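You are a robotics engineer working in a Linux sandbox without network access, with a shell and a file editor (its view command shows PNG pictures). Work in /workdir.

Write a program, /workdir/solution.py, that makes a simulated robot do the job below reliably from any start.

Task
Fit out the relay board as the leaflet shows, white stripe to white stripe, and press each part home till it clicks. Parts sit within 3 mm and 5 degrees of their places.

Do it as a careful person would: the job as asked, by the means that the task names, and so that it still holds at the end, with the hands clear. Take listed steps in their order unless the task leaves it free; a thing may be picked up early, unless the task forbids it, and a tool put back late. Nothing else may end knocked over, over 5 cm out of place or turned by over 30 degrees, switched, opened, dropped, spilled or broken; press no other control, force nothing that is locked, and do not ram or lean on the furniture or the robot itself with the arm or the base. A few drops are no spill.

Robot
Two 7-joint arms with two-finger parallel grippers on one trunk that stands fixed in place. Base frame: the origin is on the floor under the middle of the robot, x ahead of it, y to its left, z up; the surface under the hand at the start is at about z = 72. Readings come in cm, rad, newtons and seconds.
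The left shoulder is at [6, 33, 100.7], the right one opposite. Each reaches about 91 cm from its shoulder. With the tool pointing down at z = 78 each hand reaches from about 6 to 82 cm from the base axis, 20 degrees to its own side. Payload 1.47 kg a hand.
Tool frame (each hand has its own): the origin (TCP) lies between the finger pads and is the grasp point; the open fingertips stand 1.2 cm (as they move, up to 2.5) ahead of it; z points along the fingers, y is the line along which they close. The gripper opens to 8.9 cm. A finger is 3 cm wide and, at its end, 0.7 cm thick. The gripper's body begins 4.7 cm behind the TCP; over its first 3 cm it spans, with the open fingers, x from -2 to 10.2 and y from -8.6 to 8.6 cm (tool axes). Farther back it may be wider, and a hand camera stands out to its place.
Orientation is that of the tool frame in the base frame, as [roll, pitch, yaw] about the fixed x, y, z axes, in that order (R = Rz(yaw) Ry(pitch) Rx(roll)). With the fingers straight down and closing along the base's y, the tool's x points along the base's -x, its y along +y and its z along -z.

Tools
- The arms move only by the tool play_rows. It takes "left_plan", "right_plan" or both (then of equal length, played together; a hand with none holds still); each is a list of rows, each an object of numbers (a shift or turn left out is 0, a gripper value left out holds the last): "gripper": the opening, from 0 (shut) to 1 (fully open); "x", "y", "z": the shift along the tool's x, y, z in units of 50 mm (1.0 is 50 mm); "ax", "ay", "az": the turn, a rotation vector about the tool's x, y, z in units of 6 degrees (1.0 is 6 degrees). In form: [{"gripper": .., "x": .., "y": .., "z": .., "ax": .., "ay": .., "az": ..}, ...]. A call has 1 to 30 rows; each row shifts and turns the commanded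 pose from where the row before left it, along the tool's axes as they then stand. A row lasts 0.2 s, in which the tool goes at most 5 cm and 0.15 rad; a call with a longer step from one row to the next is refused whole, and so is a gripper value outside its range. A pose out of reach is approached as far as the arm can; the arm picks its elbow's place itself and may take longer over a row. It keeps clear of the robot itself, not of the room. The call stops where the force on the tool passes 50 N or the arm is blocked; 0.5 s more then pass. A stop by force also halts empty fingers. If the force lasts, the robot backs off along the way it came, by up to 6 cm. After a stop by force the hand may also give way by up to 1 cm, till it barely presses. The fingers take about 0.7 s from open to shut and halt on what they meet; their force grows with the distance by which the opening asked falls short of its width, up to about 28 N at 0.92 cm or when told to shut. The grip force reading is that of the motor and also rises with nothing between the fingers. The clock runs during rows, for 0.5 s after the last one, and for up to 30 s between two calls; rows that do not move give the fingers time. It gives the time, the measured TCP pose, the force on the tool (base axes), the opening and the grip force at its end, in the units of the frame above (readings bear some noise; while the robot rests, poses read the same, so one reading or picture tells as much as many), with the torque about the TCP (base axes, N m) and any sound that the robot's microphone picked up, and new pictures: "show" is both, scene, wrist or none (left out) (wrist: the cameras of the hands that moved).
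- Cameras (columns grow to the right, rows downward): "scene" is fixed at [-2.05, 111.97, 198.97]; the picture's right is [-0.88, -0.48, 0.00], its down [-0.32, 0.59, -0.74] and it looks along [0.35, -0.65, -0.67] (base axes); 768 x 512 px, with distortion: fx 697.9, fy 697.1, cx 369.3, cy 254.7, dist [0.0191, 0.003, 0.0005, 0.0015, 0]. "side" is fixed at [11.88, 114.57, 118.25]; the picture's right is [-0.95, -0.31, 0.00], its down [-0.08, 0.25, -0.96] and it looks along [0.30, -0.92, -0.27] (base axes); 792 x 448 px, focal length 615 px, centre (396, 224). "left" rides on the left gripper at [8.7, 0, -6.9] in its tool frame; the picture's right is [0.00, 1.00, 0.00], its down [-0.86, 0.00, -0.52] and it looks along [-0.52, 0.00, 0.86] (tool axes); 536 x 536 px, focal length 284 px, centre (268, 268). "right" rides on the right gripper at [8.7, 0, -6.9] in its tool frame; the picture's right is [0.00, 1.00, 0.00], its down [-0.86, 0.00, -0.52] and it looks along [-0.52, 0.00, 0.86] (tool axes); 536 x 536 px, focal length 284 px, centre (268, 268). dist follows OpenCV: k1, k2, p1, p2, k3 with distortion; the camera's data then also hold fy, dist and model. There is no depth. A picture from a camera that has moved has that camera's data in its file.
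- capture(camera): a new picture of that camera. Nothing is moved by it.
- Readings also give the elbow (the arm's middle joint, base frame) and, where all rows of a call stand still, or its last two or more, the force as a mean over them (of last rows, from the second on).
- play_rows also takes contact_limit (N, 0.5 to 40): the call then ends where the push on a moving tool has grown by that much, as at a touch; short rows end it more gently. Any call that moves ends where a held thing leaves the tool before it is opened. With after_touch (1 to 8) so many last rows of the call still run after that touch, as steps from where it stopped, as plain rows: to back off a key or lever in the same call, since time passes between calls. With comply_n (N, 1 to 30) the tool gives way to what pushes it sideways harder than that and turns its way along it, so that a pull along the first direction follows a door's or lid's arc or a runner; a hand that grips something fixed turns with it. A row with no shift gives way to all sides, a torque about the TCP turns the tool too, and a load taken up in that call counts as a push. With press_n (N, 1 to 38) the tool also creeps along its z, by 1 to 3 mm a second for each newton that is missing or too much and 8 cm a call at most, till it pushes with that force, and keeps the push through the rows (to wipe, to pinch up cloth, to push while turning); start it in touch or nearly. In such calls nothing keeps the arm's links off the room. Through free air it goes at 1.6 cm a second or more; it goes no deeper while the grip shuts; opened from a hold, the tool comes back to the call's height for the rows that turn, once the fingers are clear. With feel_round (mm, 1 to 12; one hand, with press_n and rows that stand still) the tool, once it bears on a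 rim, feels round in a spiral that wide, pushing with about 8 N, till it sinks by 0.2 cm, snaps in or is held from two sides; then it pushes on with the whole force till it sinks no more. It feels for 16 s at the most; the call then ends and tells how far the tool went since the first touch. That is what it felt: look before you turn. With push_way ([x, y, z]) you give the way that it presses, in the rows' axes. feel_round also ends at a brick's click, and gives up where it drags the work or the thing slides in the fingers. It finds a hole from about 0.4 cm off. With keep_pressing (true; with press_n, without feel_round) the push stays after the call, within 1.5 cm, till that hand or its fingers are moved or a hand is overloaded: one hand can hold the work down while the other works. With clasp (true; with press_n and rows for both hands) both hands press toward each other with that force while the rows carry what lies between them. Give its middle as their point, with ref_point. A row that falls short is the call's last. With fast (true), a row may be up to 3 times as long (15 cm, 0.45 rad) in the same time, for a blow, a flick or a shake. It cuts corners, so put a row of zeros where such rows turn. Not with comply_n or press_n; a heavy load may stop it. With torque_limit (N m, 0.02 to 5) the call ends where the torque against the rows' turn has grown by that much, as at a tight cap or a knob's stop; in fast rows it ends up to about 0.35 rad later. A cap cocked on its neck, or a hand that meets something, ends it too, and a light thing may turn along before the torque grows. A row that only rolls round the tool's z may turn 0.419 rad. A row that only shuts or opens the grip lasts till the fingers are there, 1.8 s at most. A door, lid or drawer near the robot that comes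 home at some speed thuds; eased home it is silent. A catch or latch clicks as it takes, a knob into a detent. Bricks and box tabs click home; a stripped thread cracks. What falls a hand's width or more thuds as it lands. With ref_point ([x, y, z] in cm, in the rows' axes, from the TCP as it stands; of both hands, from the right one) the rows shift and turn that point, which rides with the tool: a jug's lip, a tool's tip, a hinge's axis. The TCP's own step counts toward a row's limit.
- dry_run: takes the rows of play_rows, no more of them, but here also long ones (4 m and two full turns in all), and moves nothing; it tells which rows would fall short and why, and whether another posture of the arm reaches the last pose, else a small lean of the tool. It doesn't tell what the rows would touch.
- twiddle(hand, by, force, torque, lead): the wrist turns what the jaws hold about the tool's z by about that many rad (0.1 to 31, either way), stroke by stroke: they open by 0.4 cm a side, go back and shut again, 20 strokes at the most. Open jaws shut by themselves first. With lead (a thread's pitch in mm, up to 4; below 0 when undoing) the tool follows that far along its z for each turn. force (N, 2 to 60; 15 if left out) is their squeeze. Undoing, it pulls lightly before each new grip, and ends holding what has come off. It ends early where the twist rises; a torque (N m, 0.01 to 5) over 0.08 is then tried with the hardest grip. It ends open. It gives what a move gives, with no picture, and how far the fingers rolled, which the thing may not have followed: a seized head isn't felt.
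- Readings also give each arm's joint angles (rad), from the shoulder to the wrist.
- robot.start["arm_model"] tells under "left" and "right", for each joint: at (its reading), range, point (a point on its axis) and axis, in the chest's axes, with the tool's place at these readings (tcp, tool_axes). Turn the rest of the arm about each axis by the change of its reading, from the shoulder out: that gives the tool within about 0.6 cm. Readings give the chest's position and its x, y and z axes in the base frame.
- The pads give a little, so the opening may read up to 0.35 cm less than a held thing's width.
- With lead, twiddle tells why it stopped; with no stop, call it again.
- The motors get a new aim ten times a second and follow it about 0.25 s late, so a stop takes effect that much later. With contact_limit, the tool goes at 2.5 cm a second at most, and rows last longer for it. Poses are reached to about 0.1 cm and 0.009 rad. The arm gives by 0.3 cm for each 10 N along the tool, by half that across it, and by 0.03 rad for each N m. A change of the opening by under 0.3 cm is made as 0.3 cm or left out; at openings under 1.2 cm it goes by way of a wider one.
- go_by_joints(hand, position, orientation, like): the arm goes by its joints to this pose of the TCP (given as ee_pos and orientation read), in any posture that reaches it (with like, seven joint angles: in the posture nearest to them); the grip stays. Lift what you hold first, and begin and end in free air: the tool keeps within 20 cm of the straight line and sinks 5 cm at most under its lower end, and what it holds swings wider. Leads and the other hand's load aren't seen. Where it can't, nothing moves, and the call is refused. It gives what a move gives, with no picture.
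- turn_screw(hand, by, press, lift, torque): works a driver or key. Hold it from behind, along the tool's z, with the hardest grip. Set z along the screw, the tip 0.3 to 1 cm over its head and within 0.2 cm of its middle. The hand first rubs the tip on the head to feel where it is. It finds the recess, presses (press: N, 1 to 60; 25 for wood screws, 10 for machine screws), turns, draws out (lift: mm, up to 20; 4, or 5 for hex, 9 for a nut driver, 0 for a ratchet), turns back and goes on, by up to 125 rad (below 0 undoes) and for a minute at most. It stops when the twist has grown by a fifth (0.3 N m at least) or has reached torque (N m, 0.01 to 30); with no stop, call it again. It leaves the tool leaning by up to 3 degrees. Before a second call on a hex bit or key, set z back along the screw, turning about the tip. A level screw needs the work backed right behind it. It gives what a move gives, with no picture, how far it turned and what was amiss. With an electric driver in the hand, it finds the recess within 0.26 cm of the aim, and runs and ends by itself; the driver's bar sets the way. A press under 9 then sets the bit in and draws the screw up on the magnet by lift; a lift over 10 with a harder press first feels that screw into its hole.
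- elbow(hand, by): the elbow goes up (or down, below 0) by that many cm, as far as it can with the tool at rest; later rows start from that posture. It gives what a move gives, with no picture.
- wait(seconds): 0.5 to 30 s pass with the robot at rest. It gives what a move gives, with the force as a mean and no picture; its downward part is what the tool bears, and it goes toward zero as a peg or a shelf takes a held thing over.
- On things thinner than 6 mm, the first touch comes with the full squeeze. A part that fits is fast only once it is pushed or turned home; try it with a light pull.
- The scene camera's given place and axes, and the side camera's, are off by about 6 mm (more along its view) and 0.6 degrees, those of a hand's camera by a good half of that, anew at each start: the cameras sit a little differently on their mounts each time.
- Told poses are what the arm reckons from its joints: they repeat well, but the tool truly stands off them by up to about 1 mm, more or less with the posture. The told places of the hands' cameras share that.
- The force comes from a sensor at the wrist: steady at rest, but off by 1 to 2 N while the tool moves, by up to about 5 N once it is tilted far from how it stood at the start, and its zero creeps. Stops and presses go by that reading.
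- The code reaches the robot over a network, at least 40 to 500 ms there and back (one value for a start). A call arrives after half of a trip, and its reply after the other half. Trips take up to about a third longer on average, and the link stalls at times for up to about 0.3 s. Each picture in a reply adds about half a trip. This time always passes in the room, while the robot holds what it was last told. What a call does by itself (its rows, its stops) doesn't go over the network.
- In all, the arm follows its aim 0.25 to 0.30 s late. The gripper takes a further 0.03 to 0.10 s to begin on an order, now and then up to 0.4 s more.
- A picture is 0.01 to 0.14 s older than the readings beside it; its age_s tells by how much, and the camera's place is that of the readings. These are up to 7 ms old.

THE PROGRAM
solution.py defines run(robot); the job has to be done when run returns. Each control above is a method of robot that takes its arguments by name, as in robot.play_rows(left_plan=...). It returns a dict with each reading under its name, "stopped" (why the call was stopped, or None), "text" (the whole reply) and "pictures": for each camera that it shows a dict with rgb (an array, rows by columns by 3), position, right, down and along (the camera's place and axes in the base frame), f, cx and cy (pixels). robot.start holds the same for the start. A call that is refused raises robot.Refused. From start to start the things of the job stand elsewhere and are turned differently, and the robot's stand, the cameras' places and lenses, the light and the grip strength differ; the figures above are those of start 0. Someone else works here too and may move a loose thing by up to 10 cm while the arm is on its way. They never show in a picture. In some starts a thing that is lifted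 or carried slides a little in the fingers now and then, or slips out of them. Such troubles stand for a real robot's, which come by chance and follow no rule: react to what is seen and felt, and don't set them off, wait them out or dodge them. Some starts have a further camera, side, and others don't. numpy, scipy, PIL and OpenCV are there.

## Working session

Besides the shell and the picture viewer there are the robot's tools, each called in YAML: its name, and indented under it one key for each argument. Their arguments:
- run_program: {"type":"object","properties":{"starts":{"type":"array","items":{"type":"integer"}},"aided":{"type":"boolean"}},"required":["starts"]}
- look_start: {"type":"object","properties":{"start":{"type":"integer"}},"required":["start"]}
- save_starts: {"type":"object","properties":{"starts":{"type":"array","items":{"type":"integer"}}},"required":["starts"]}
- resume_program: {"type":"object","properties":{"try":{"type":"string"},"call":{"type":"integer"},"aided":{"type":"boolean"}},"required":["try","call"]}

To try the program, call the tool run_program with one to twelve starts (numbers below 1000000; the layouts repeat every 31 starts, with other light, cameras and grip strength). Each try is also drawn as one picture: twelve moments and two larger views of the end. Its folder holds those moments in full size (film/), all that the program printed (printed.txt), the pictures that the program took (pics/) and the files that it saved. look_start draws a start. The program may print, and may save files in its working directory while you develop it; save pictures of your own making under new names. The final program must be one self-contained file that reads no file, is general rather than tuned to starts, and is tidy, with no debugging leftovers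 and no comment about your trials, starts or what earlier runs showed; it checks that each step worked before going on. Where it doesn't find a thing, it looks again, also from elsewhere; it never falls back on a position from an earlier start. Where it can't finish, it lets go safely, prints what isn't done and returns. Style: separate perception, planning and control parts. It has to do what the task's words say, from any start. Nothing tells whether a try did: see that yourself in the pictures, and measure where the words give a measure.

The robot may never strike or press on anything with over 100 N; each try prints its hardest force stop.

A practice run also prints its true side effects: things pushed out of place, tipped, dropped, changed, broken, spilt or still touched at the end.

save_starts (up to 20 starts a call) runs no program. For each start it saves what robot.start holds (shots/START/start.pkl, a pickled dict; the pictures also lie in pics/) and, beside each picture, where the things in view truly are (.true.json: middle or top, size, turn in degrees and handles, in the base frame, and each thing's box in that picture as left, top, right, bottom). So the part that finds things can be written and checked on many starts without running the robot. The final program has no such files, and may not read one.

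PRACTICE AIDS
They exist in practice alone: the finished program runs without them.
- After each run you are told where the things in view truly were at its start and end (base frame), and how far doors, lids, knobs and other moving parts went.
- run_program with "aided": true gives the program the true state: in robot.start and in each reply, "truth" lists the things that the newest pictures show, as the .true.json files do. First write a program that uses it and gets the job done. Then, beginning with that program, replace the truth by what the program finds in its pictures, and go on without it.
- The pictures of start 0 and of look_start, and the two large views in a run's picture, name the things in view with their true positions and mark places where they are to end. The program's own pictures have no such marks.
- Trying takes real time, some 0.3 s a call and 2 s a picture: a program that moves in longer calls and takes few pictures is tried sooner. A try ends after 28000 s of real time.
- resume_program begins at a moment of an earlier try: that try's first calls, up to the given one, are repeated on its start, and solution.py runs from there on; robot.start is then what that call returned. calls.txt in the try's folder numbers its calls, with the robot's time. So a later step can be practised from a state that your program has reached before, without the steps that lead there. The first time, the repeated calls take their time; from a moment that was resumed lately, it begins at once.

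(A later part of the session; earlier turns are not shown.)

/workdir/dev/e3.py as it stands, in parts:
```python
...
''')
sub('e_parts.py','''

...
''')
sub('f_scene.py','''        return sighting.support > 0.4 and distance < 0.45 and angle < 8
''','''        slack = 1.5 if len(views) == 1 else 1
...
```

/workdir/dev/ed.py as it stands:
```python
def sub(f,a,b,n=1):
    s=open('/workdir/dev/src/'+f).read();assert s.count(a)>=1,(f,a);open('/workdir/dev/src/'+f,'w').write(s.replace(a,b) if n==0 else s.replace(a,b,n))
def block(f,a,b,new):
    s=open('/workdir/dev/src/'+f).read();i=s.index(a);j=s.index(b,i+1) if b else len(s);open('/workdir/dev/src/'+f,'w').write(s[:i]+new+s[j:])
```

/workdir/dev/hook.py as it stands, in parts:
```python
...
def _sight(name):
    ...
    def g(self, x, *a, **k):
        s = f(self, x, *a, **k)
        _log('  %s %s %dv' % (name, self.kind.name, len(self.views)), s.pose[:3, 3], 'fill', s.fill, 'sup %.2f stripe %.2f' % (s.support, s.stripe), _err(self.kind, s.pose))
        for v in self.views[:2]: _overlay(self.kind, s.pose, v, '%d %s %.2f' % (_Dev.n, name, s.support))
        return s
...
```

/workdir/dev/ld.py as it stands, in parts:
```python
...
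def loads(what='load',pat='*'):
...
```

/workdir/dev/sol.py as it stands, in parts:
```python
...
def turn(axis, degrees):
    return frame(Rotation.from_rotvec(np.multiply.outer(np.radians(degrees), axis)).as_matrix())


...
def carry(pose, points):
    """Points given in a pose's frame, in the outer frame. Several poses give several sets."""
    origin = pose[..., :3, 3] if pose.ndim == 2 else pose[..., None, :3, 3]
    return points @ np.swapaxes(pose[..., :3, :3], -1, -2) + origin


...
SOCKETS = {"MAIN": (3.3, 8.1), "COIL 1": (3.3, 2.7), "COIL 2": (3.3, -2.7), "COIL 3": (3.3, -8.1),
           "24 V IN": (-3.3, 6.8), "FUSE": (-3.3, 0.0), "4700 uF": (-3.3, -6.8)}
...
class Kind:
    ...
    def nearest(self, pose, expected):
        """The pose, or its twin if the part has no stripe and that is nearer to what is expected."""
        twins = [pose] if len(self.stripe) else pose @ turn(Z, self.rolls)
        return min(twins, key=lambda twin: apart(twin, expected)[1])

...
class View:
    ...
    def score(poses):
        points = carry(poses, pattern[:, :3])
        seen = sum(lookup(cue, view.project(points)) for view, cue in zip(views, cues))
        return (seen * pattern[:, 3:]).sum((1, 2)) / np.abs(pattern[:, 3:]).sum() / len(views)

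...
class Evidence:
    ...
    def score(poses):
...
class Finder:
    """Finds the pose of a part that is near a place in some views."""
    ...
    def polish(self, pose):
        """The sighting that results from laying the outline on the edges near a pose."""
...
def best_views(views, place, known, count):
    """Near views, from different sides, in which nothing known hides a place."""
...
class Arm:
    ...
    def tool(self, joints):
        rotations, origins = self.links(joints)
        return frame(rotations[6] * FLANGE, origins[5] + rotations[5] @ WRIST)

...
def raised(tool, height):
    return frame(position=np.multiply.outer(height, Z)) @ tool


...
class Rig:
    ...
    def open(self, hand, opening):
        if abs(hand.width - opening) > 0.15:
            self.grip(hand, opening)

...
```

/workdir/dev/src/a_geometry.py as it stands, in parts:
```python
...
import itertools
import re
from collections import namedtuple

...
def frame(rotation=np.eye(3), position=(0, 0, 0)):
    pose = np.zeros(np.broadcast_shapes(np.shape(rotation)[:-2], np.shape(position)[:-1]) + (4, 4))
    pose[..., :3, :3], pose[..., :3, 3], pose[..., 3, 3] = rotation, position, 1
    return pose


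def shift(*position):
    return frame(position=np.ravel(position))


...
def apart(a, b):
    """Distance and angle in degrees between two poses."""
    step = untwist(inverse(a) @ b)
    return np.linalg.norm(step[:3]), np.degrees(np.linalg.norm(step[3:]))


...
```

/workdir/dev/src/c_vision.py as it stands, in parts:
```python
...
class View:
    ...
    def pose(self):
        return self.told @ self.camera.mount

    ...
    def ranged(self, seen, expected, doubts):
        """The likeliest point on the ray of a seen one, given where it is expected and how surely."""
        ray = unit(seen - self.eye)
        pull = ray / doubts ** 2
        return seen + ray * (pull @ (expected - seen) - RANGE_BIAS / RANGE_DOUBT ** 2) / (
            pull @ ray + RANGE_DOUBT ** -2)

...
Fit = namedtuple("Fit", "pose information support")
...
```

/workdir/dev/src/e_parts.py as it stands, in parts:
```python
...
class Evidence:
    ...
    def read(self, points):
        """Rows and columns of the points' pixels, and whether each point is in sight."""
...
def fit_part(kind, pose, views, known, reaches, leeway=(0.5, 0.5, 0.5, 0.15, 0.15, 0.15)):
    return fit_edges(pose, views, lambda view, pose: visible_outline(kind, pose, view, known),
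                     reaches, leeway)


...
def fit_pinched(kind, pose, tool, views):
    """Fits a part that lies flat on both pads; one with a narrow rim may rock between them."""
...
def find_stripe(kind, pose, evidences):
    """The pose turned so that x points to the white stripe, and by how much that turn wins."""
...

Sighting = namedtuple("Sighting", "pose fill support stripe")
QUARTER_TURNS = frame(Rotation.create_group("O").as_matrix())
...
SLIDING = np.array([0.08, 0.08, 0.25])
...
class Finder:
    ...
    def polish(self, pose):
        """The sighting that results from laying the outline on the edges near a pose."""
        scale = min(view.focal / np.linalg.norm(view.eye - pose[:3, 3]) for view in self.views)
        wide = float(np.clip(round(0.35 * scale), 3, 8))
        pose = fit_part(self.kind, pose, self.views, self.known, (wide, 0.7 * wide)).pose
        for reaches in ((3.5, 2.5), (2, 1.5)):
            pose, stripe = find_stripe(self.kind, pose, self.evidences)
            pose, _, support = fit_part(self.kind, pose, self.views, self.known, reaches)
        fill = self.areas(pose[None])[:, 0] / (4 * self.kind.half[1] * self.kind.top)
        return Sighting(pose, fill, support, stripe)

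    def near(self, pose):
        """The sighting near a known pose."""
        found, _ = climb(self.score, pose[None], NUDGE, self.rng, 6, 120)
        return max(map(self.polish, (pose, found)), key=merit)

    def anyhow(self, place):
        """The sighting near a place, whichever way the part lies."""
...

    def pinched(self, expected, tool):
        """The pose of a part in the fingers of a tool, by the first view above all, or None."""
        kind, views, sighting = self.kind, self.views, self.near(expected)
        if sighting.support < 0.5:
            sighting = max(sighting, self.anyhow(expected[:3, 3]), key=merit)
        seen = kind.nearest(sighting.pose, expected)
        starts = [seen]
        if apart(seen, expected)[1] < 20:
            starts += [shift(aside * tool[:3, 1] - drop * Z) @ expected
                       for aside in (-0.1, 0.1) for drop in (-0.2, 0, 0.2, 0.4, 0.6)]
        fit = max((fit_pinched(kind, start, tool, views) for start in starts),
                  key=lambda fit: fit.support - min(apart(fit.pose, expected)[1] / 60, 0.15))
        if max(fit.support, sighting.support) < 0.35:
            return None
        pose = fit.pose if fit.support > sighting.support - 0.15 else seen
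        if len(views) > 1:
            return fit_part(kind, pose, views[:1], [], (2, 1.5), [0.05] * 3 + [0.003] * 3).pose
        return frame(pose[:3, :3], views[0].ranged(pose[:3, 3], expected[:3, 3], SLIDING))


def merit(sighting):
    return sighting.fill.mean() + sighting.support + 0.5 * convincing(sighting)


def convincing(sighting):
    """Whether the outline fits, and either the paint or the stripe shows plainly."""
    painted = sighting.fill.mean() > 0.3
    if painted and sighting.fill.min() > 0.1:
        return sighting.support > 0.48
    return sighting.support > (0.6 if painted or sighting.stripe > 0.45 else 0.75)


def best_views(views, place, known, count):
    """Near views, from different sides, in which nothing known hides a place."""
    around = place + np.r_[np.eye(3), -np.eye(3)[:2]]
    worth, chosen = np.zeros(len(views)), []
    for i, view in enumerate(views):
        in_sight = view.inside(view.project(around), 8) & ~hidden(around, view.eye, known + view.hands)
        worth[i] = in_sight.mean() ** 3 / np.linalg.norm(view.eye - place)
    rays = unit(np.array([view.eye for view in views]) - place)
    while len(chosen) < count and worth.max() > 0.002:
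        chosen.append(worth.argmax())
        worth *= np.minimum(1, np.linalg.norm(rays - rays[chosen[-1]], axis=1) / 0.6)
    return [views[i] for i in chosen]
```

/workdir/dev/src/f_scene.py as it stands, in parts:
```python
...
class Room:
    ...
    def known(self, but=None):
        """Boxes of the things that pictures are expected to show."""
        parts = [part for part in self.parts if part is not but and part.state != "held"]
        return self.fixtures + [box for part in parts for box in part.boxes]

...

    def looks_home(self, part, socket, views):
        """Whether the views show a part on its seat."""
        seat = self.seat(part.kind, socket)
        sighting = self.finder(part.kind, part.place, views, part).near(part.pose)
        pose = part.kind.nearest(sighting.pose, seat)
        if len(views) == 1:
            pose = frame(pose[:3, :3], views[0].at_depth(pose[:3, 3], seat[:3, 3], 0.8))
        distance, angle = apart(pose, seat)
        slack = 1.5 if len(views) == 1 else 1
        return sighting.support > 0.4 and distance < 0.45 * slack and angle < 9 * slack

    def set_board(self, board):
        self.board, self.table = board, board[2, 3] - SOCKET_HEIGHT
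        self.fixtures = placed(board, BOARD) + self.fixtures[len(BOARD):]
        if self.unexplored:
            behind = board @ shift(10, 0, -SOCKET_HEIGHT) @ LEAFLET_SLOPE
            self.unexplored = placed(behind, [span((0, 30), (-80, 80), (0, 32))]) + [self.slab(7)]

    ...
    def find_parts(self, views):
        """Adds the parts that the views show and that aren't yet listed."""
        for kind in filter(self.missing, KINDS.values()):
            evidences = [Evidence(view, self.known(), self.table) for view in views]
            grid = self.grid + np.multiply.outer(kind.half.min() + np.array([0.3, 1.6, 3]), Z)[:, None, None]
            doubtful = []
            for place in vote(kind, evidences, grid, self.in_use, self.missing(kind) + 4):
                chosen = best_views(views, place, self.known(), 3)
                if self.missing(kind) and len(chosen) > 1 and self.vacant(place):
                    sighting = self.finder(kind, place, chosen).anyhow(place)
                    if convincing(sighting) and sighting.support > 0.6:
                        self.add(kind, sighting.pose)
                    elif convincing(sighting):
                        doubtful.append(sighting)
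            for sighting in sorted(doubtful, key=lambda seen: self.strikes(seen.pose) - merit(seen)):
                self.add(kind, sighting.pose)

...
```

```bash
cd /workdir/dev; df -h /workdir | tail -1; cat > t15.py <<'EOF'
from ld import *
def good(L,pose):
    t=L['truth'];c=m.carry(pose,np.array([0,0,-.55]))-t['centre'];return np.linalg.norm(c)
rng=np.random.default_rng(0)
for L in loads('inspect'):
    k=L['kind'];vs=m.best_views(L['views'],L['expected'][:3,3],L['known'],3)
    if len(vs)<2 or L['truth'] is None: continue
    F=m.Finder(k,L['expected'][:3,3],vs,L['known'],L['table'],rng)
    a=F.polish(L['result'])
    flips=a.pose@m.turn(m.X,180)@m.turn(m.Z,k.rolls)
    b=F.polish(flips[F.score(flips).argmax()])
    if good(L,b.pose)<good(L,a.pose): a,b=b,a
    if good(L,a.pose)>0.45: continue
    df,ds=a.fill.mean()-b.fill.mean(),a.support-b.support
    if k.round or df+ds<0.3 or ds<0.08: print(L['run'],L['n'],k.name,'dfill %.2f dsup %.2f stripe %.2f %.2f err %.2f %.2f'%(df,ds,a.stripe,b.stripe,good(L,a.pose),good(L,b.pose)))
EOF
python t15.py
```

```text
/dev/vda        252G  4.7G   77G   6% /
016_start15 331 capacitor dfill 0.08 dsup 0.17 stripe 0.36 0.28 err 0.21 1.11
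016_start15 350 capacitor dfill 0.43 dsup 0.08 stripe 0.95 0.13 err 0.04 0.85
016_start2 250 capacitor dfill 0.02 dsup 0.25 stripe 0.70 0.68 err 0.22 1.03
016_start2 270 capacitor dfill -0.06 dsup 0.16 stripe 0.67 0.73 err 0.16 1.13
017_start1 303 fuse dfill 0.20 dsup -0.10 stripe 0.00 0.00 err 0.45 1.35
017_start1 339 capacitor dfill 0.02 dsup 0.14 stripe 0.61 0.68 err 0.22 1.26
017_start1 355 capacitor dfill -0.05 dsup 0.12 stripe 0.66 0.76 err 0.14 1.10
017_start10 239 capacitor dfill 0.06 dsup 0.18 stripe 0.48 0.53 err 0.16 1.13
017_start10 256 capacitor dfill -0.10 dsup 0.22 stripe 0.66 0.77 err 0.16 1.11
017_start3 258 capacitor dfill -0.02 dsup 0.18 stripe 0.64 0.78 err 0.11 1.15
017_start3 271 capacitor dfill -0.00 dsup 0.22 stripe 0.63 0.75 err 0.09 1.18
017_start3 288 capacitor dfill -0.07 dsup 0.16 stripe 0.75 0.92 err 0.15 1.12
017_start6 236 capacitor dfill -0.03 dsup 0.17 stripe 0.73 0.71 err 0.17 1.17
019_start11 285 capacitor dfill 0.12 dsup 0.15 stripe 0.83 0.25 err 0.11 1.03
019_start13 250 capacitor dfill -0.09 dsup 0.24 stripe 0.65 0.66 err 0.17 1.06
019_start13 270 capacitor dfill 0.03 dsup 0.14 stripe 0.62 0.69 err 0.14 1.05
019_start8 269 capacitor dfill -0.06 dsup 0.25 stripe 0.54 0.52 err 0.16 1.07
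019_start9 250 capacitor dfill -0.10 dsup 0.14 stripe 0.36 0.52 err 0.12 1.01
020_start14 306 capacitor dfill -0.03 dsup 0.19 stripe 0.75 0.87 err 0.23 1.21
020_start16 256 capacitor dfill -0.13 dsup 0.12 stripe 0.44 0.36 err 0.24 0.97
020_start16 278 capacitor dfill 0.17 dsup 0.14 stripe 0.36 0.15 err 0.09 1.09
020_start16 295 capacitor dfill 0.05 dsup 0.17 stripe 0.58 0.65 err 0.10 1.04
020_start18 261 capacitor dfill -0.03 dsup 0.26 stripe 0.64 0.65 err 0.24 0.98
020_start18 283 capacitor dfill -0.01 dsup 0.12 stripe 0.74 0.54 err 0.14 0.91
020_start19 253 capacitor dfill -0.12 dsup 0.19 stripe 0.77 0.76 err 0.12 1.04
020_start19 283 capacitor dfill -0.01 dsup 0.19 stripe 0.13 0.18 err 0.08 0.97
020_start22 285 capacitor dfill 0.16 dsup 0.24 stripe 0.84 0.77 err 0.22 1.13
020_start4 254 capacitor dfill -0.08 dsup 0.11 stripe 0.61 0.62 err 0.13 0.96
```

```bash
cd /workdir/dev; cat > e4.py <<'EOF'
from ed import *
sub('e_parts.py','Sighting = namedtuple("Sighting", "pose fill support stripe")','Sighting = namedtuple("Sighting", "pose support convincing merit")')
block('e_parts.py','        fill = self.areas(pose[None])[:, 0]','    def near(self','''        fill = self.areas(pose[None])[:, 0] / (4 * self.kind.half[1] * self.kind.top)
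        painted = fill.mean() > 0.3
        needed = 0.48 if painted and fill.min() > 0.1 else 0.6 if painted or stripe > 0.45 else 0.75
        # Shadows look much like a grey part, so that paint counts for less.
        worth = support + fill.mean() * (0.3 if self.kind.paint == "grey" else 1)
        return Sighting(pose, support, support > needed, worth + 0.5 * (support > needed))

''')
block('e_parts.py','    def pinched(self','def best_views','''    def pinched(self, expected, tool):
        """The pose of a part in the fingers of a tool, by the first view above all, or None."""
        kind, views, place = self.kind, self.views, expected[:3, 3]

        def rating(fit):
            return fit.support - min(np.linalg.norm((fit.pose - expected)[:3, 2]), 0.15)

        def fits_of(sighting):
            seen = kind.nearest(sighting.pose, expected)
            return [fit_pinched(kind, seen, tool, views), Fit(seen, None, sighting.support - 0.15)]

        fits = [fit_pinched(kind, shift(aside * tool[:3, 1] - drop * Z) @ expected, tool, views)
                for aside in (-0.1, 0.1) for drop in (-0.2, 0, 0.2, 0.4, 0.6)]
        fit = max(fits + fits_of(self.near(expected)), key=rating)
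        if fit.support < 0.5:
            fit = max([fit] + fits_of(self.anyhow(place)), key=rating)
        turned, _ = find_stripe(kind, fit.pose, self.evidences)
        if apart(turned, fit.pose)[1] > 10:
            fit = max(fit, fit_pinched(kind, turned, tool, views), key=rating)
        if fit.support < 0.35:
            return None
        if len(views) > 1:
            return fit_part(kind, fit.pose, views[:1], [], (2, 1.5), [0.05] * 3 + [0.003] * 3).pose
        return frame(fit.pose[:3, :3], views[0].ranged(fit.pose[:3, 3], place, SLIDING))


''')
sub('e_parts.py','''NUDGE =''','''merit = operator.attrgetter("merit")
NUDGE =''')
sub('a_geometry.py','import re\n','import operator\nimport re\n')
sub('f_scene.py','convincing(sighting)','sighting.convincing',0)
sub('f_scene.py','- merit(seen)','- seen.merit')
block('f_scene.py','    def looks_home','    def set_board','''    def looks_home(self, part, socket, views):
        """Whether the views show a part on its seat."""
        seat = self.seat(part.kind, socket)
        fit = fit_part(part.kind, seat, views, self.known(part), (3, 2, 1.5), [0.1] * 3 + [0.015] * 3)
        distance, angle = apart(fit.pose, seat)
        return fit.support > 0.5 and distance < 0.3 and angle < 5

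''')
EOF
python e4.py; python - <<'EOF'
s=open('hook.py').read()
s=s.replace("'fill', s.fill, 'sup %.2f stripe %.2f' % (s.support, s.stripe)","'sup %.2f merit %.2f' % (s.support, s.merit), s.convincing")
open('hook.py','w').write(s)
EOF
python build.py; cat > t16.py <<'EOF'
from ld import *
rows=[]
for L in loads('home'):
    k=L['kind'];seat=L['board']@m.shift(*m.SOCKETS[L['socket']],k.top);r=[]
    for dz in (0,-0.5,-1.0):
        s=m.raised(seat,dz);f=m.fit_part(k,s,L['views'],L['known'],(3,2,1.5),[0.1]*3+[0.015]*3);r+=[f.support,*m.apart(f.pose,s)]
    rows.append(r)
    if r[0]<0.6 or r[1]>0.25 or r[2]>4: print(L['run'],L['n'],k.name,np.array(r))
rows=np.array(rows);print(len(rows),np.percentile(rows,[0,10,50,90,100],axis=0))
EOF
python t16.py; cat > t17.py <<'EOF'
from ld import *
def err(L,pose):
    t=L['truth'];c=m.carry(pose,np.array([0,0,-.55]))-t['centre'];tool=L['tool'][:3,:3]
    return np.r_[c@tool,np.degrees(np.arccos(min(1,pose[2,2])))-t['tilt']]
E={1:[],2:[]};rng=np.random.default_rng(0)
for L in loads('load'):
    if L['truth'] is None: continue
    k,e=L['kind'],L['expected']
    p=m.Finder(k,e[:3,3],L['views'],L['known'],L['table'],rng).pinched(e,L['tool'])
    if p is None: print(L['run'],L['n'],k.name,'NONE');continue
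    r=err(L,p);o=L.get('result')
    if abs(r[:3]).max()>0.25 or abs(r[3])>3.5 or o is None or m.apart(o,p)[1]>5: print(L['run'],L['n'],k.name,len(L['views']),r,o is not None and err(L,o),o is not None and np.array(m.apart(o,p)))
    if abs(r[3])<30: E[len(L['views'])].append(r)
for n in E: print(n,len(E[n]),np.mean(E[n],0),np.std(E[n],0))
EOF
python t17.py
```

```text
020_start14 153 blue relay [0.74 0.31 0.94 0.45 0.09 0.15 0.35 0.06 0.76]
020_start16 69 red relay [0.86 0.25 1.19 0.37 0.15 1.29 0.34 0.04 0.54]
68 [[0.61 0.02 0.12 0.33 0.02 0.09 0.22 0.01 0.07]
 [0.71 0.06 0.32 0.37 0.04 0.28 0.33 0.04 0.16]
 [0.79 0.11 0.71 0.54 0.11 0.66 0.39 0.08 0.51]
 [0.87 0.19 1.54 0.71 0.2  1.29 0.55 0.14 0.91]
 [0.9  0.31 2.09 0.78 0.32 1.66 0.67 0.16 1.43]]
016_start2 229 fuse 2 [ 0.01 -0.    0.04 -4.34] [-0.07 -0.04 -0.09  1.65] [0.12 5.99]
016_start2 238 fuse 1 [ 0.14  0.16  0.   -0.57] [ 0.14  0.07 -0.05  3.52] [0.1  6.48]
017_start1 67 red relay 2 [-0.05 -0.09  0.13 -3.94] [-0.06 -0.09  0.03 -0.01] [0.06 3.93]
017_start3 52 red relay 2 [-0.03  0.03  0.08 -4.32] [ 0.01  0.07 -0.04  0.63] [0.09 4.95]
019_start11 51 red relay 2 [-0.31 -0.07  0.15 -0.53] [-0.31 -0.07  0.15 -0.52] [0.01 0.  ]
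019_start13 162 blue relay 1 [ 0.16 -0.09 -0.03 -1.  ] [ 0.25 -0.09 -0.12  8.01] [0.08 9.02]
019_start9 239 fuse 1 [-0.18 -0.19  0.33 -0.06] [-0.04 -0.05  0.09  0.43] [0.3  2.11]
020_start14 132 blue relay NONE
020_start14 137 blue relay 2 [ 0.3   0.1  -0.17  6.2 ] [0.28 0.03 0.06 1.34] [0.21 4.86]
020_start16 268 capacitor 2 [   1.05   -0.06    0.07 -100.29] False False
020_start18 91 blue relay 2 [-0.32  0.04  0.16 -1.16] [-0.32  0.04  0.16 -1.16] [0. 0.]
020_start18 250 fuse 1 [-0.14  0.06  0.3   0.47] [-0.14  0.06  0.3   0.47] [0. 0.]
020_start18 273 capacitor 2 [-0.02  0.03  0.    0.06] False False
1 112 [0.02 0.01 0.02 0.46] [0.07 0.09 0.08 0.87]
2 119 [-0.04 -0.01  0.03  0.02] [0.09 0.06 0.07 1.12]
```

```bash
cd /workdir/dev; ls; wc -l src/*; cat src/e_parts.py
```

```text
__pycache__
a.png
b.png
base.py
board0.pkl
build.py
cal.pkl
col.pkl
e1.py
e2.py
e3.py
e4.py
ed.py
exp.py
exp2.py
g1.txt
g2.txt
grab.py
hook.py
inst.pkl
kin.py
kin0.py
lay.py
ld.py
lg.sh
loads
meas.py
measboard.py
measfing.py
measpart.py
measslot.py
off.py
ortho.py
pics.py
r1.py
r2.py
replay.py
room.pkl
sb.sh
scene0.png
scene1.png
scene2.png
sheet.py
sol.py
src
summ.py
t1.py
t10.py
t10b.py
t11.py
t12.py
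t13.py
t14.py
t15.py
t16.py
t17.py
t2.py
t3.py
t3b.py
t4.py
t5.py
t6.py
t7.py
t8.py
t9.py
v.py
w0.png
w1.png
   175 src/a_geometry.py
   211 src/b_models.py
   175 src/c_vision.py
   164 src/d_room.py
   261 src/e_parts.py
   155 src/f_scene.py
    89 src/g_arm.py
   374 src/h_plan.py
   134 src/i_control.py
   441 src/j_job.py
  2179 total
# ======================================================================================
# Perception: the parts
# ======================================================================================

SURFACES = ("table", "grey", "pcb", "socket", "holder", "clutter", "hand", "part")
PLAIN_STRIPE = 0.15
COLOUR_BINS = (np.array([-1.5, -2.0, 1.5]), np.array([0.03, 0.03, 0.12]), (100, 100, 36))


class Evidence:
    """What a picture's pixels say for something standing in front of the known things."""

    def __init__(self, view, known, table, place=None, radius=7.0):
        self.view, self.low, high = view, np.zeros(2, int), view.size
        if place is not None:
            middle = view.project(place)
            reach = radius * view.focal / np.linalg.norm(place - view.eye)
            self.low = np.clip(middle - reach, 0, view.size - 8).astype(int)
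            high = np.clip(middle + reach, self.low + 8, view.size).astype(int)
        window = np.s_[self.low[1]:high[1], self.low[0]:high[0]]
        pixels = np.stack(np.meshgrid(*map(np.arange, self.low, high)), -1)
        rays = np.dstack([(pixels - view.centre) / view.focal, np.ones(pixels.shape[:2])])
        rays = rays @ view.pose[:3, :3].T
        self.depth = (view.eye[2] - table) / np.maximum(-rays[..., 2], 1e-3)
        surface = np.zeros(self.depth.shape, int)
        for box in known + view.hands:
            covered = np.nonzero(view.silhouette([box])[window])
            depth = cast(view.eye, rays[covered], box)
            nearer = depth < self.depth[covered]
            covered = covered[0][nearer], covered[1][nearer]
            self.depth[covered], surface[covered] = depth[nearer], SURFACES.index(box.paint)
        self.colours = view.colours()[window]
        self.novelty = np.zeros(surface.shape, np.float32)
        for index in np.unique(surface):
            self.novelty[surface == index] = rarity(self.colours[surface == index])

    def support(self, paint):
        """From -1 where a pixel isn't of this paint to 1 where it is and the background isn't."""
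        return likeness(self.colours, paint) * (1 + self.novelty) - 1

    def read(self, points):
        """Rows and columns of the points' pixels, and whether each point is in sight."""
        seen = carry(inverse(self.view.pose), points)
        pixels = np.rint(self.view.pixels(seen) - self.low).astype(int)
        kept = np.clip(pixels, 0, np.array(self.depth.shape[::-1]) - 1)
        at = kept[..., 1], kept[..., 0]
        return at, (kept == pixels).all(-1) & (seen[..., 2] < self.depth[at] + 0.4) & (seen[..., 2] > 2)


def rarity(colours):
    """Near 1 for the colours that few of the given ones share."""
    low, step, shape = COLOUR_BINS
    bins = np.clip((colours - low) / step, 0, np.array(shape) - 1).astype(int)
    bins -= bins.min(0)
    counts = np.zeros(bins.max(0) + 1, np.float32)
    np.add.at(counts, tuple(bins.T), 1 / (len(bins) * step.prod()))
    density = ndimage.gaussian_filter(counts, (0.8, 0.8, 1.5), mode="constant")[tuple(bins.T)]
    return 1 / (1 + (density / 15) ** 2)


def part_score(kind, evidences):
    """A function that gives, for poses of a part, the area that it explains in each picture."""
    layers = [np.dstack([e.support(kind.paint), e.support("grey")]) for e in evidences]
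    points, normals, paints = kind.skin[:, :3], kind.skin[:, 3:6], kind.skin[:, 6].astype(int)
    below = points[:, 2] < -kind.top - 0.01

    def score(poses):
        total, world = [], carry(poses, points)
        for evidence, layer in zip(evidences, layers):
            eye = carry(inverse(poses), evidence.view.eye[None])
            rays = unit(eye - points)
            area = np.maximum(0, (rays * normals).sum(-1))
            rise = (-kind.top - points[below, 2:]) / np.maximum(rays[:, below, 2:], 1e-3)
            through = points[below, :2] + rise * rays[:, below, :2]
            area[:, below] *= 2 * (np.abs(through) > kind.half[:2]).any(-1)
            at, in_sight = evidence.read(world)
            total.append((area * in_sight * layer[(*at, paints)]).sum(1))
        return np.array(total)

    return score


def vote(kind, evidences, grid, allowed, count):
    """The likeliest places of a part on a grid of points, from how it looks in several views."""
    total, seen = 0, 1.0
    for evidence in evidences:
        at, in_sight = evidence.read(grid)
        total = total + in_sight * np.maximum(evidence.support(kind.paint)[at], 0)
        seen = seen + in_sight
    share = total / seen
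    width = 0.55 * np.sqrt(kind.half[1] * kind.top) / 0.5
    blob = ndimage.gaussian_filter(share, (0, width, width))
    blob -= 0.7 * ndimage.gaussian_filter(share, (0, 3 * width, 3 * width))
    blob, places = blob * allowed, []
    while len(places) < count and blob.max() > 0.06:
        places.append(grid[np.unravel_index(blob.argmax(), blob.shape)])
        blob[np.linalg.norm(grid[..., :2] - places[-1][:2], axis=-1) < 2.5] = 0
    return places


def visible_outline(kind, pose, view, known):
    outline = kind.outline(carry(inverse(pose), view.eye))
    cover = [box for box in known + view.hands if box.paint != "pcb"]
    return outline[~hidden(carry(pose, outline[:, :3]), view.eye, cover)]


def fit_part(kind, pose, views, known, reaches, leeway=(0.5, 0.5, 0.5, 0.15, 0.15, 0.15)):
    return fit_edges(pose, views, lambda view, pose: visible_outline(kind, pose, view, known),
                     reaches, leeway)


def pad_frame(kind, pose, closing):
    """A frame in a pinched part whose y is square to the two faces that lie on the pads."""
    x, y, _ = closing @ pose[:3, :3]
    roll = np.degrees(np.arctan2(-x, y))
    return turn(Z, roll if kind.round else 90 * np.round(roll / 90))


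def settled(kind, pose, tool):
    """The pose that a part takes when the pads of this tool shut on it."""
    closing = tool[:3, 1]
    across = (pose @ pad_frame(kind, pose, closing))[:3, 1]
    squared = Rotation.align_vectors(closing, across)[0].as_matrix() @ pose[:3, :3]
    return frame(squared, pose[:3, 3] + closing * ((tool - pose)[:3, 3] @ closing))


def fit_pinched(kind, pose, tool, views):
    """Fits a part that lies flat on both pads; one with a narrow rim may rock between them."""
    pads = pad_frame(kind, pose, tool[:3, 1])

    def outline_of(view, pose):
        outline = visible_outline(kind, pose @ inverse(pads), view, [])
        return np.c_[outline[:, :3] @ pads[:3, :3], outline[:, 3:6] @ pads[:3, :3], outline[:, 6]]

    start = frame(settled(kind, pose, tool)[:3, :3], pose[:3, 3]) @ pads
    leeway = [0.3, 0.3, 0.3, 0.03 if kind.rocks else 0.004, 0.03, 0.05 if kind.round else 0.003]
    fit = fit_edges(start, views, outline_of, (2.5, 2, 1.5), leeway)
    return fit._replace(pose=fit.pose @ inverse(pads))


def find_stripe(kind, pose, evidences):
    """The pose turned so that x points to the white stripe, and by how much that turn wins."""
    if not len(kind.stripe):
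        return pose, 0.0
    poses = pose @ turn(Z, kind.rolls)
    points = carry(poses, kind.stripe[:, :3])
    normals = kind.stripe[:, 3:] @ np.swapaxes(poses[:, :3, :3], 1, 2)
    whites, weights = [], []
    for evidence in evidences:
        at, in_sight = evidence.read(points)
        facing = (unit(evidence.view.eye - points) * normals).sum(-1)
        weight = in_sight * np.clip(4 * facing - 0.8, 0, 1)
        red, blue, bright = np.moveaxis(evidence.colours[at], -1, 0)
        white = bright - (red + blue) / 3 + np.minimum(np.minimum(red, blue), 0)
        whites.append(white - (white * weight).sum(0) / (weight.sum(0) + 1e-6))
        weights.append(weight)
    white, weight = np.hstack(whites), np.hstack(weights)
    total = weight.sum(1) + 2
    mean = (white * weight).sum(1) / total
    whiteness = mean - 0.6 * np.sqrt(((white - mean[:, None]) ** 2 * weight).sum(1) / total)
    best = whiteness.argmax()
    away = np.abs((kind.rolls - kind.rolls[best] + 180) % 360 - 180) > 45
    lead = whiteness[best] - whiteness[away].max()
    return (poses[best] if lead > PLAIN_STRIPE else pose), lead


Sighting = namedtuple("Sighting", "pose support convincing merit")
QUARTER_TURNS = frame(Rotation.create_group("O").as_matrix())
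RESTING_TURNS = (turn(Z, np.arange(0, 360, 15))[:, None] @ np.r_[
    turn(Y, 90) @ turn(Z, np.arange(0, 360, 90)), turn(Y, np.array([0, 180]))]).reshape(-1, 4, 4)
SLIDING = np.array([0.08, 0.08, 0.25])
merit = operator.attrgetter("merit")
NUDGE = np.array([0.3, 0.3, 0.3, 0.1, 0.1, 0.1])


class Finder:
    """Finds the pose of a part that is near a place in some views."""

    def __init__(self, kind, place, views, known, table, rng):
        self.kind, self.views, self.known, self.table, self.rng = kind, views, known, table, rng
        self.evidences = [Evidence(view, known, table, place) for view in views]
        self.areas = part_score(kind, self.evidences)

    def score(self, poses):
        sunk = self.table - 0.1 - carry(poses, self.kind.corners)[..., 2].min(1)
        return self.areas(poses).mean(0) - 5 * np.maximum(sunk, 0)

    def polish(self, pose):
        """The sighting that results from laying the outline on the edges near a pose."""
        scale = min(view.focal / np.linalg.norm(view.eye - pose[:3, 3]) for view in self.views)
        wide = float(np.clip(round(0.35 * scale), 3, 8))
        pose = fit_part(self.kind, pose, self.views, self.known, (wide, 0.7 * wide)).pose
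        for reaches in ((3.5, 2.5), (2, 1.5)):
            pose, stripe = find_stripe(self.kind, pose, self.evidences)
            pose, _, support = fit_part(self.kind, pose, self.views, self.known, reaches)
        fill = self.areas(pose[None])[:, 0] / (4 * self.kind.half[1] * self.kind.top)
        painted = fill.mean() > 0.3
        needed = 0.48 if painted and fill.min() > 0.1 else 0.6 if painted or stripe > 0.45 else 0.75
        # Shadows look much like a grey part, so that paint counts for less.
        worth = support + fill.mean() * (0.3 if self.kind.paint == "grey" else 1)
        return Sighting(pose, support, support > needed, worth + 0.5 * (support > needed))

    def near(self, pose):
        """The sighting near a known pose."""
        found, _ = climb(self.score, pose[None], NUDGE, self.rng, 6, 120)
        return max(map(self.polish, (pose, found)), key=merit)

    def anyhow(self, place):
        """The sighting near a place, whichever way the part lies."""
        guesses = shift(place) @ RESTING_TURNS
        guesses = frame(position=self.rng.normal(size=(len(guesses), 3)) * 0.5) @ guesses
        pose, _ = climb(self.score, guesses, 2 * NUDGE, self.rng, 5, 120)
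        rivals = np.r_[pose @ QUARTER_TURNS, shift(pose[:3, 3]) @ RESTING_TURNS]
        axes = rivals[:, :3, 2]
        sector = np.round(np.arctan2(axes[:, 1], axes[:, 0]) * 4 / np.pi) % 8
        sector = np.where(np.abs(axes[:, 2]) > 0.7, 9 + np.sign(axes[:, 2]), sector)
        firsts = [climb(self.score, rivals[sector == s], NUDGE, self.rng, 3, 60) for s in set(sector)]
        firsts.sort(key=lambda found: -found[1])
        finals = [climb(self.score, p[None], 0.7 * NUDGE, self.rng, 4, 80)[0] for p, _ in firsts[:3]]
        best = max(map(self.polish, finals), key=merit)
        flips = best.pose @ turn(X, 180) @ turn(Z, self.kind.rolls)
        return max(best, self.polish(flips[self.score(flips).argmax()]), key=merit)

    def pinched(self, expected, tool):
        """The pose of a part in the fingers of a tool, by the first view above all, or None."""
        kind, views, place = self.kind, self.views, expected[:3, 3]

        def rating(fit):
            return fit.support - min(np.linalg.norm((fit.pose - expected)[:3, 2]), 0.15)

        def fits_of(sighting):
            seen = kind.nearest(sighting.pose, expected)
            return [fit_pinched(kind, seen, tool, views), Fit(seen, None, sighting.support - 0.15)]

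        fits = [fit_pinched(kind, shift(aside * tool[:3, 1] - drop * Z) @ expected, tool, views)
                for aside in (-0.1, 0.1) for drop in (-0.2, 0, 0.2, 0.4, 0.6)]
        fit = max(fits + fits_of(self.near(expected)), key=rating)
        if fit.support < 0.5:
            fit = max([fit] + fits_of(self.anyhow(place)), key=rating)
        turned, _ = find_stripe(kind, fit.pose, self.evidences)
        if apart(turned, fit.pose)[1] > 10:
            fit = max(fit, fit_pinched(kind, turned, tool, views), key=rating)
        if fit.support < 0.35:
            return None
        if len(views) > 1:
            return fit_part(kind, fit.pose, views[:1], [], (2, 1.5), [0.05] * 3 + [0.003] * 3).pose
        return frame(fit.pose[:3, :3], views[0].ranged(fit.pose[:3, 3], place, SLIDING))


def best_views(views, place, known, count):
    """Near views, from different sides, in which nothing known hides a place."""
    around = place + np.r_[np.eye(3), -np.eye(3)[:2]]
    worth, chosen = np.zeros(len(views)), []
    for i, view in enumerate(views):
        in_sight = view.inside(view.project(around), 8) & ~hidden(around, view.eye, known + view.hands)
        worth[i] = in_sight.mean() ** 3 / np.linalg.norm(view.eye - place)
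    rays = unit(np.array([view.eye for view in views]) - place)
    while len(chosen) < count and worth.max() > 0.002:
        chosen.append(worth.argmax())
        worth *= np.minimum(1, np.linalg.norm(rays - rays[chosen[-1]], axis=1) / 0.6)
    return [views[i] for i in chosen]
```

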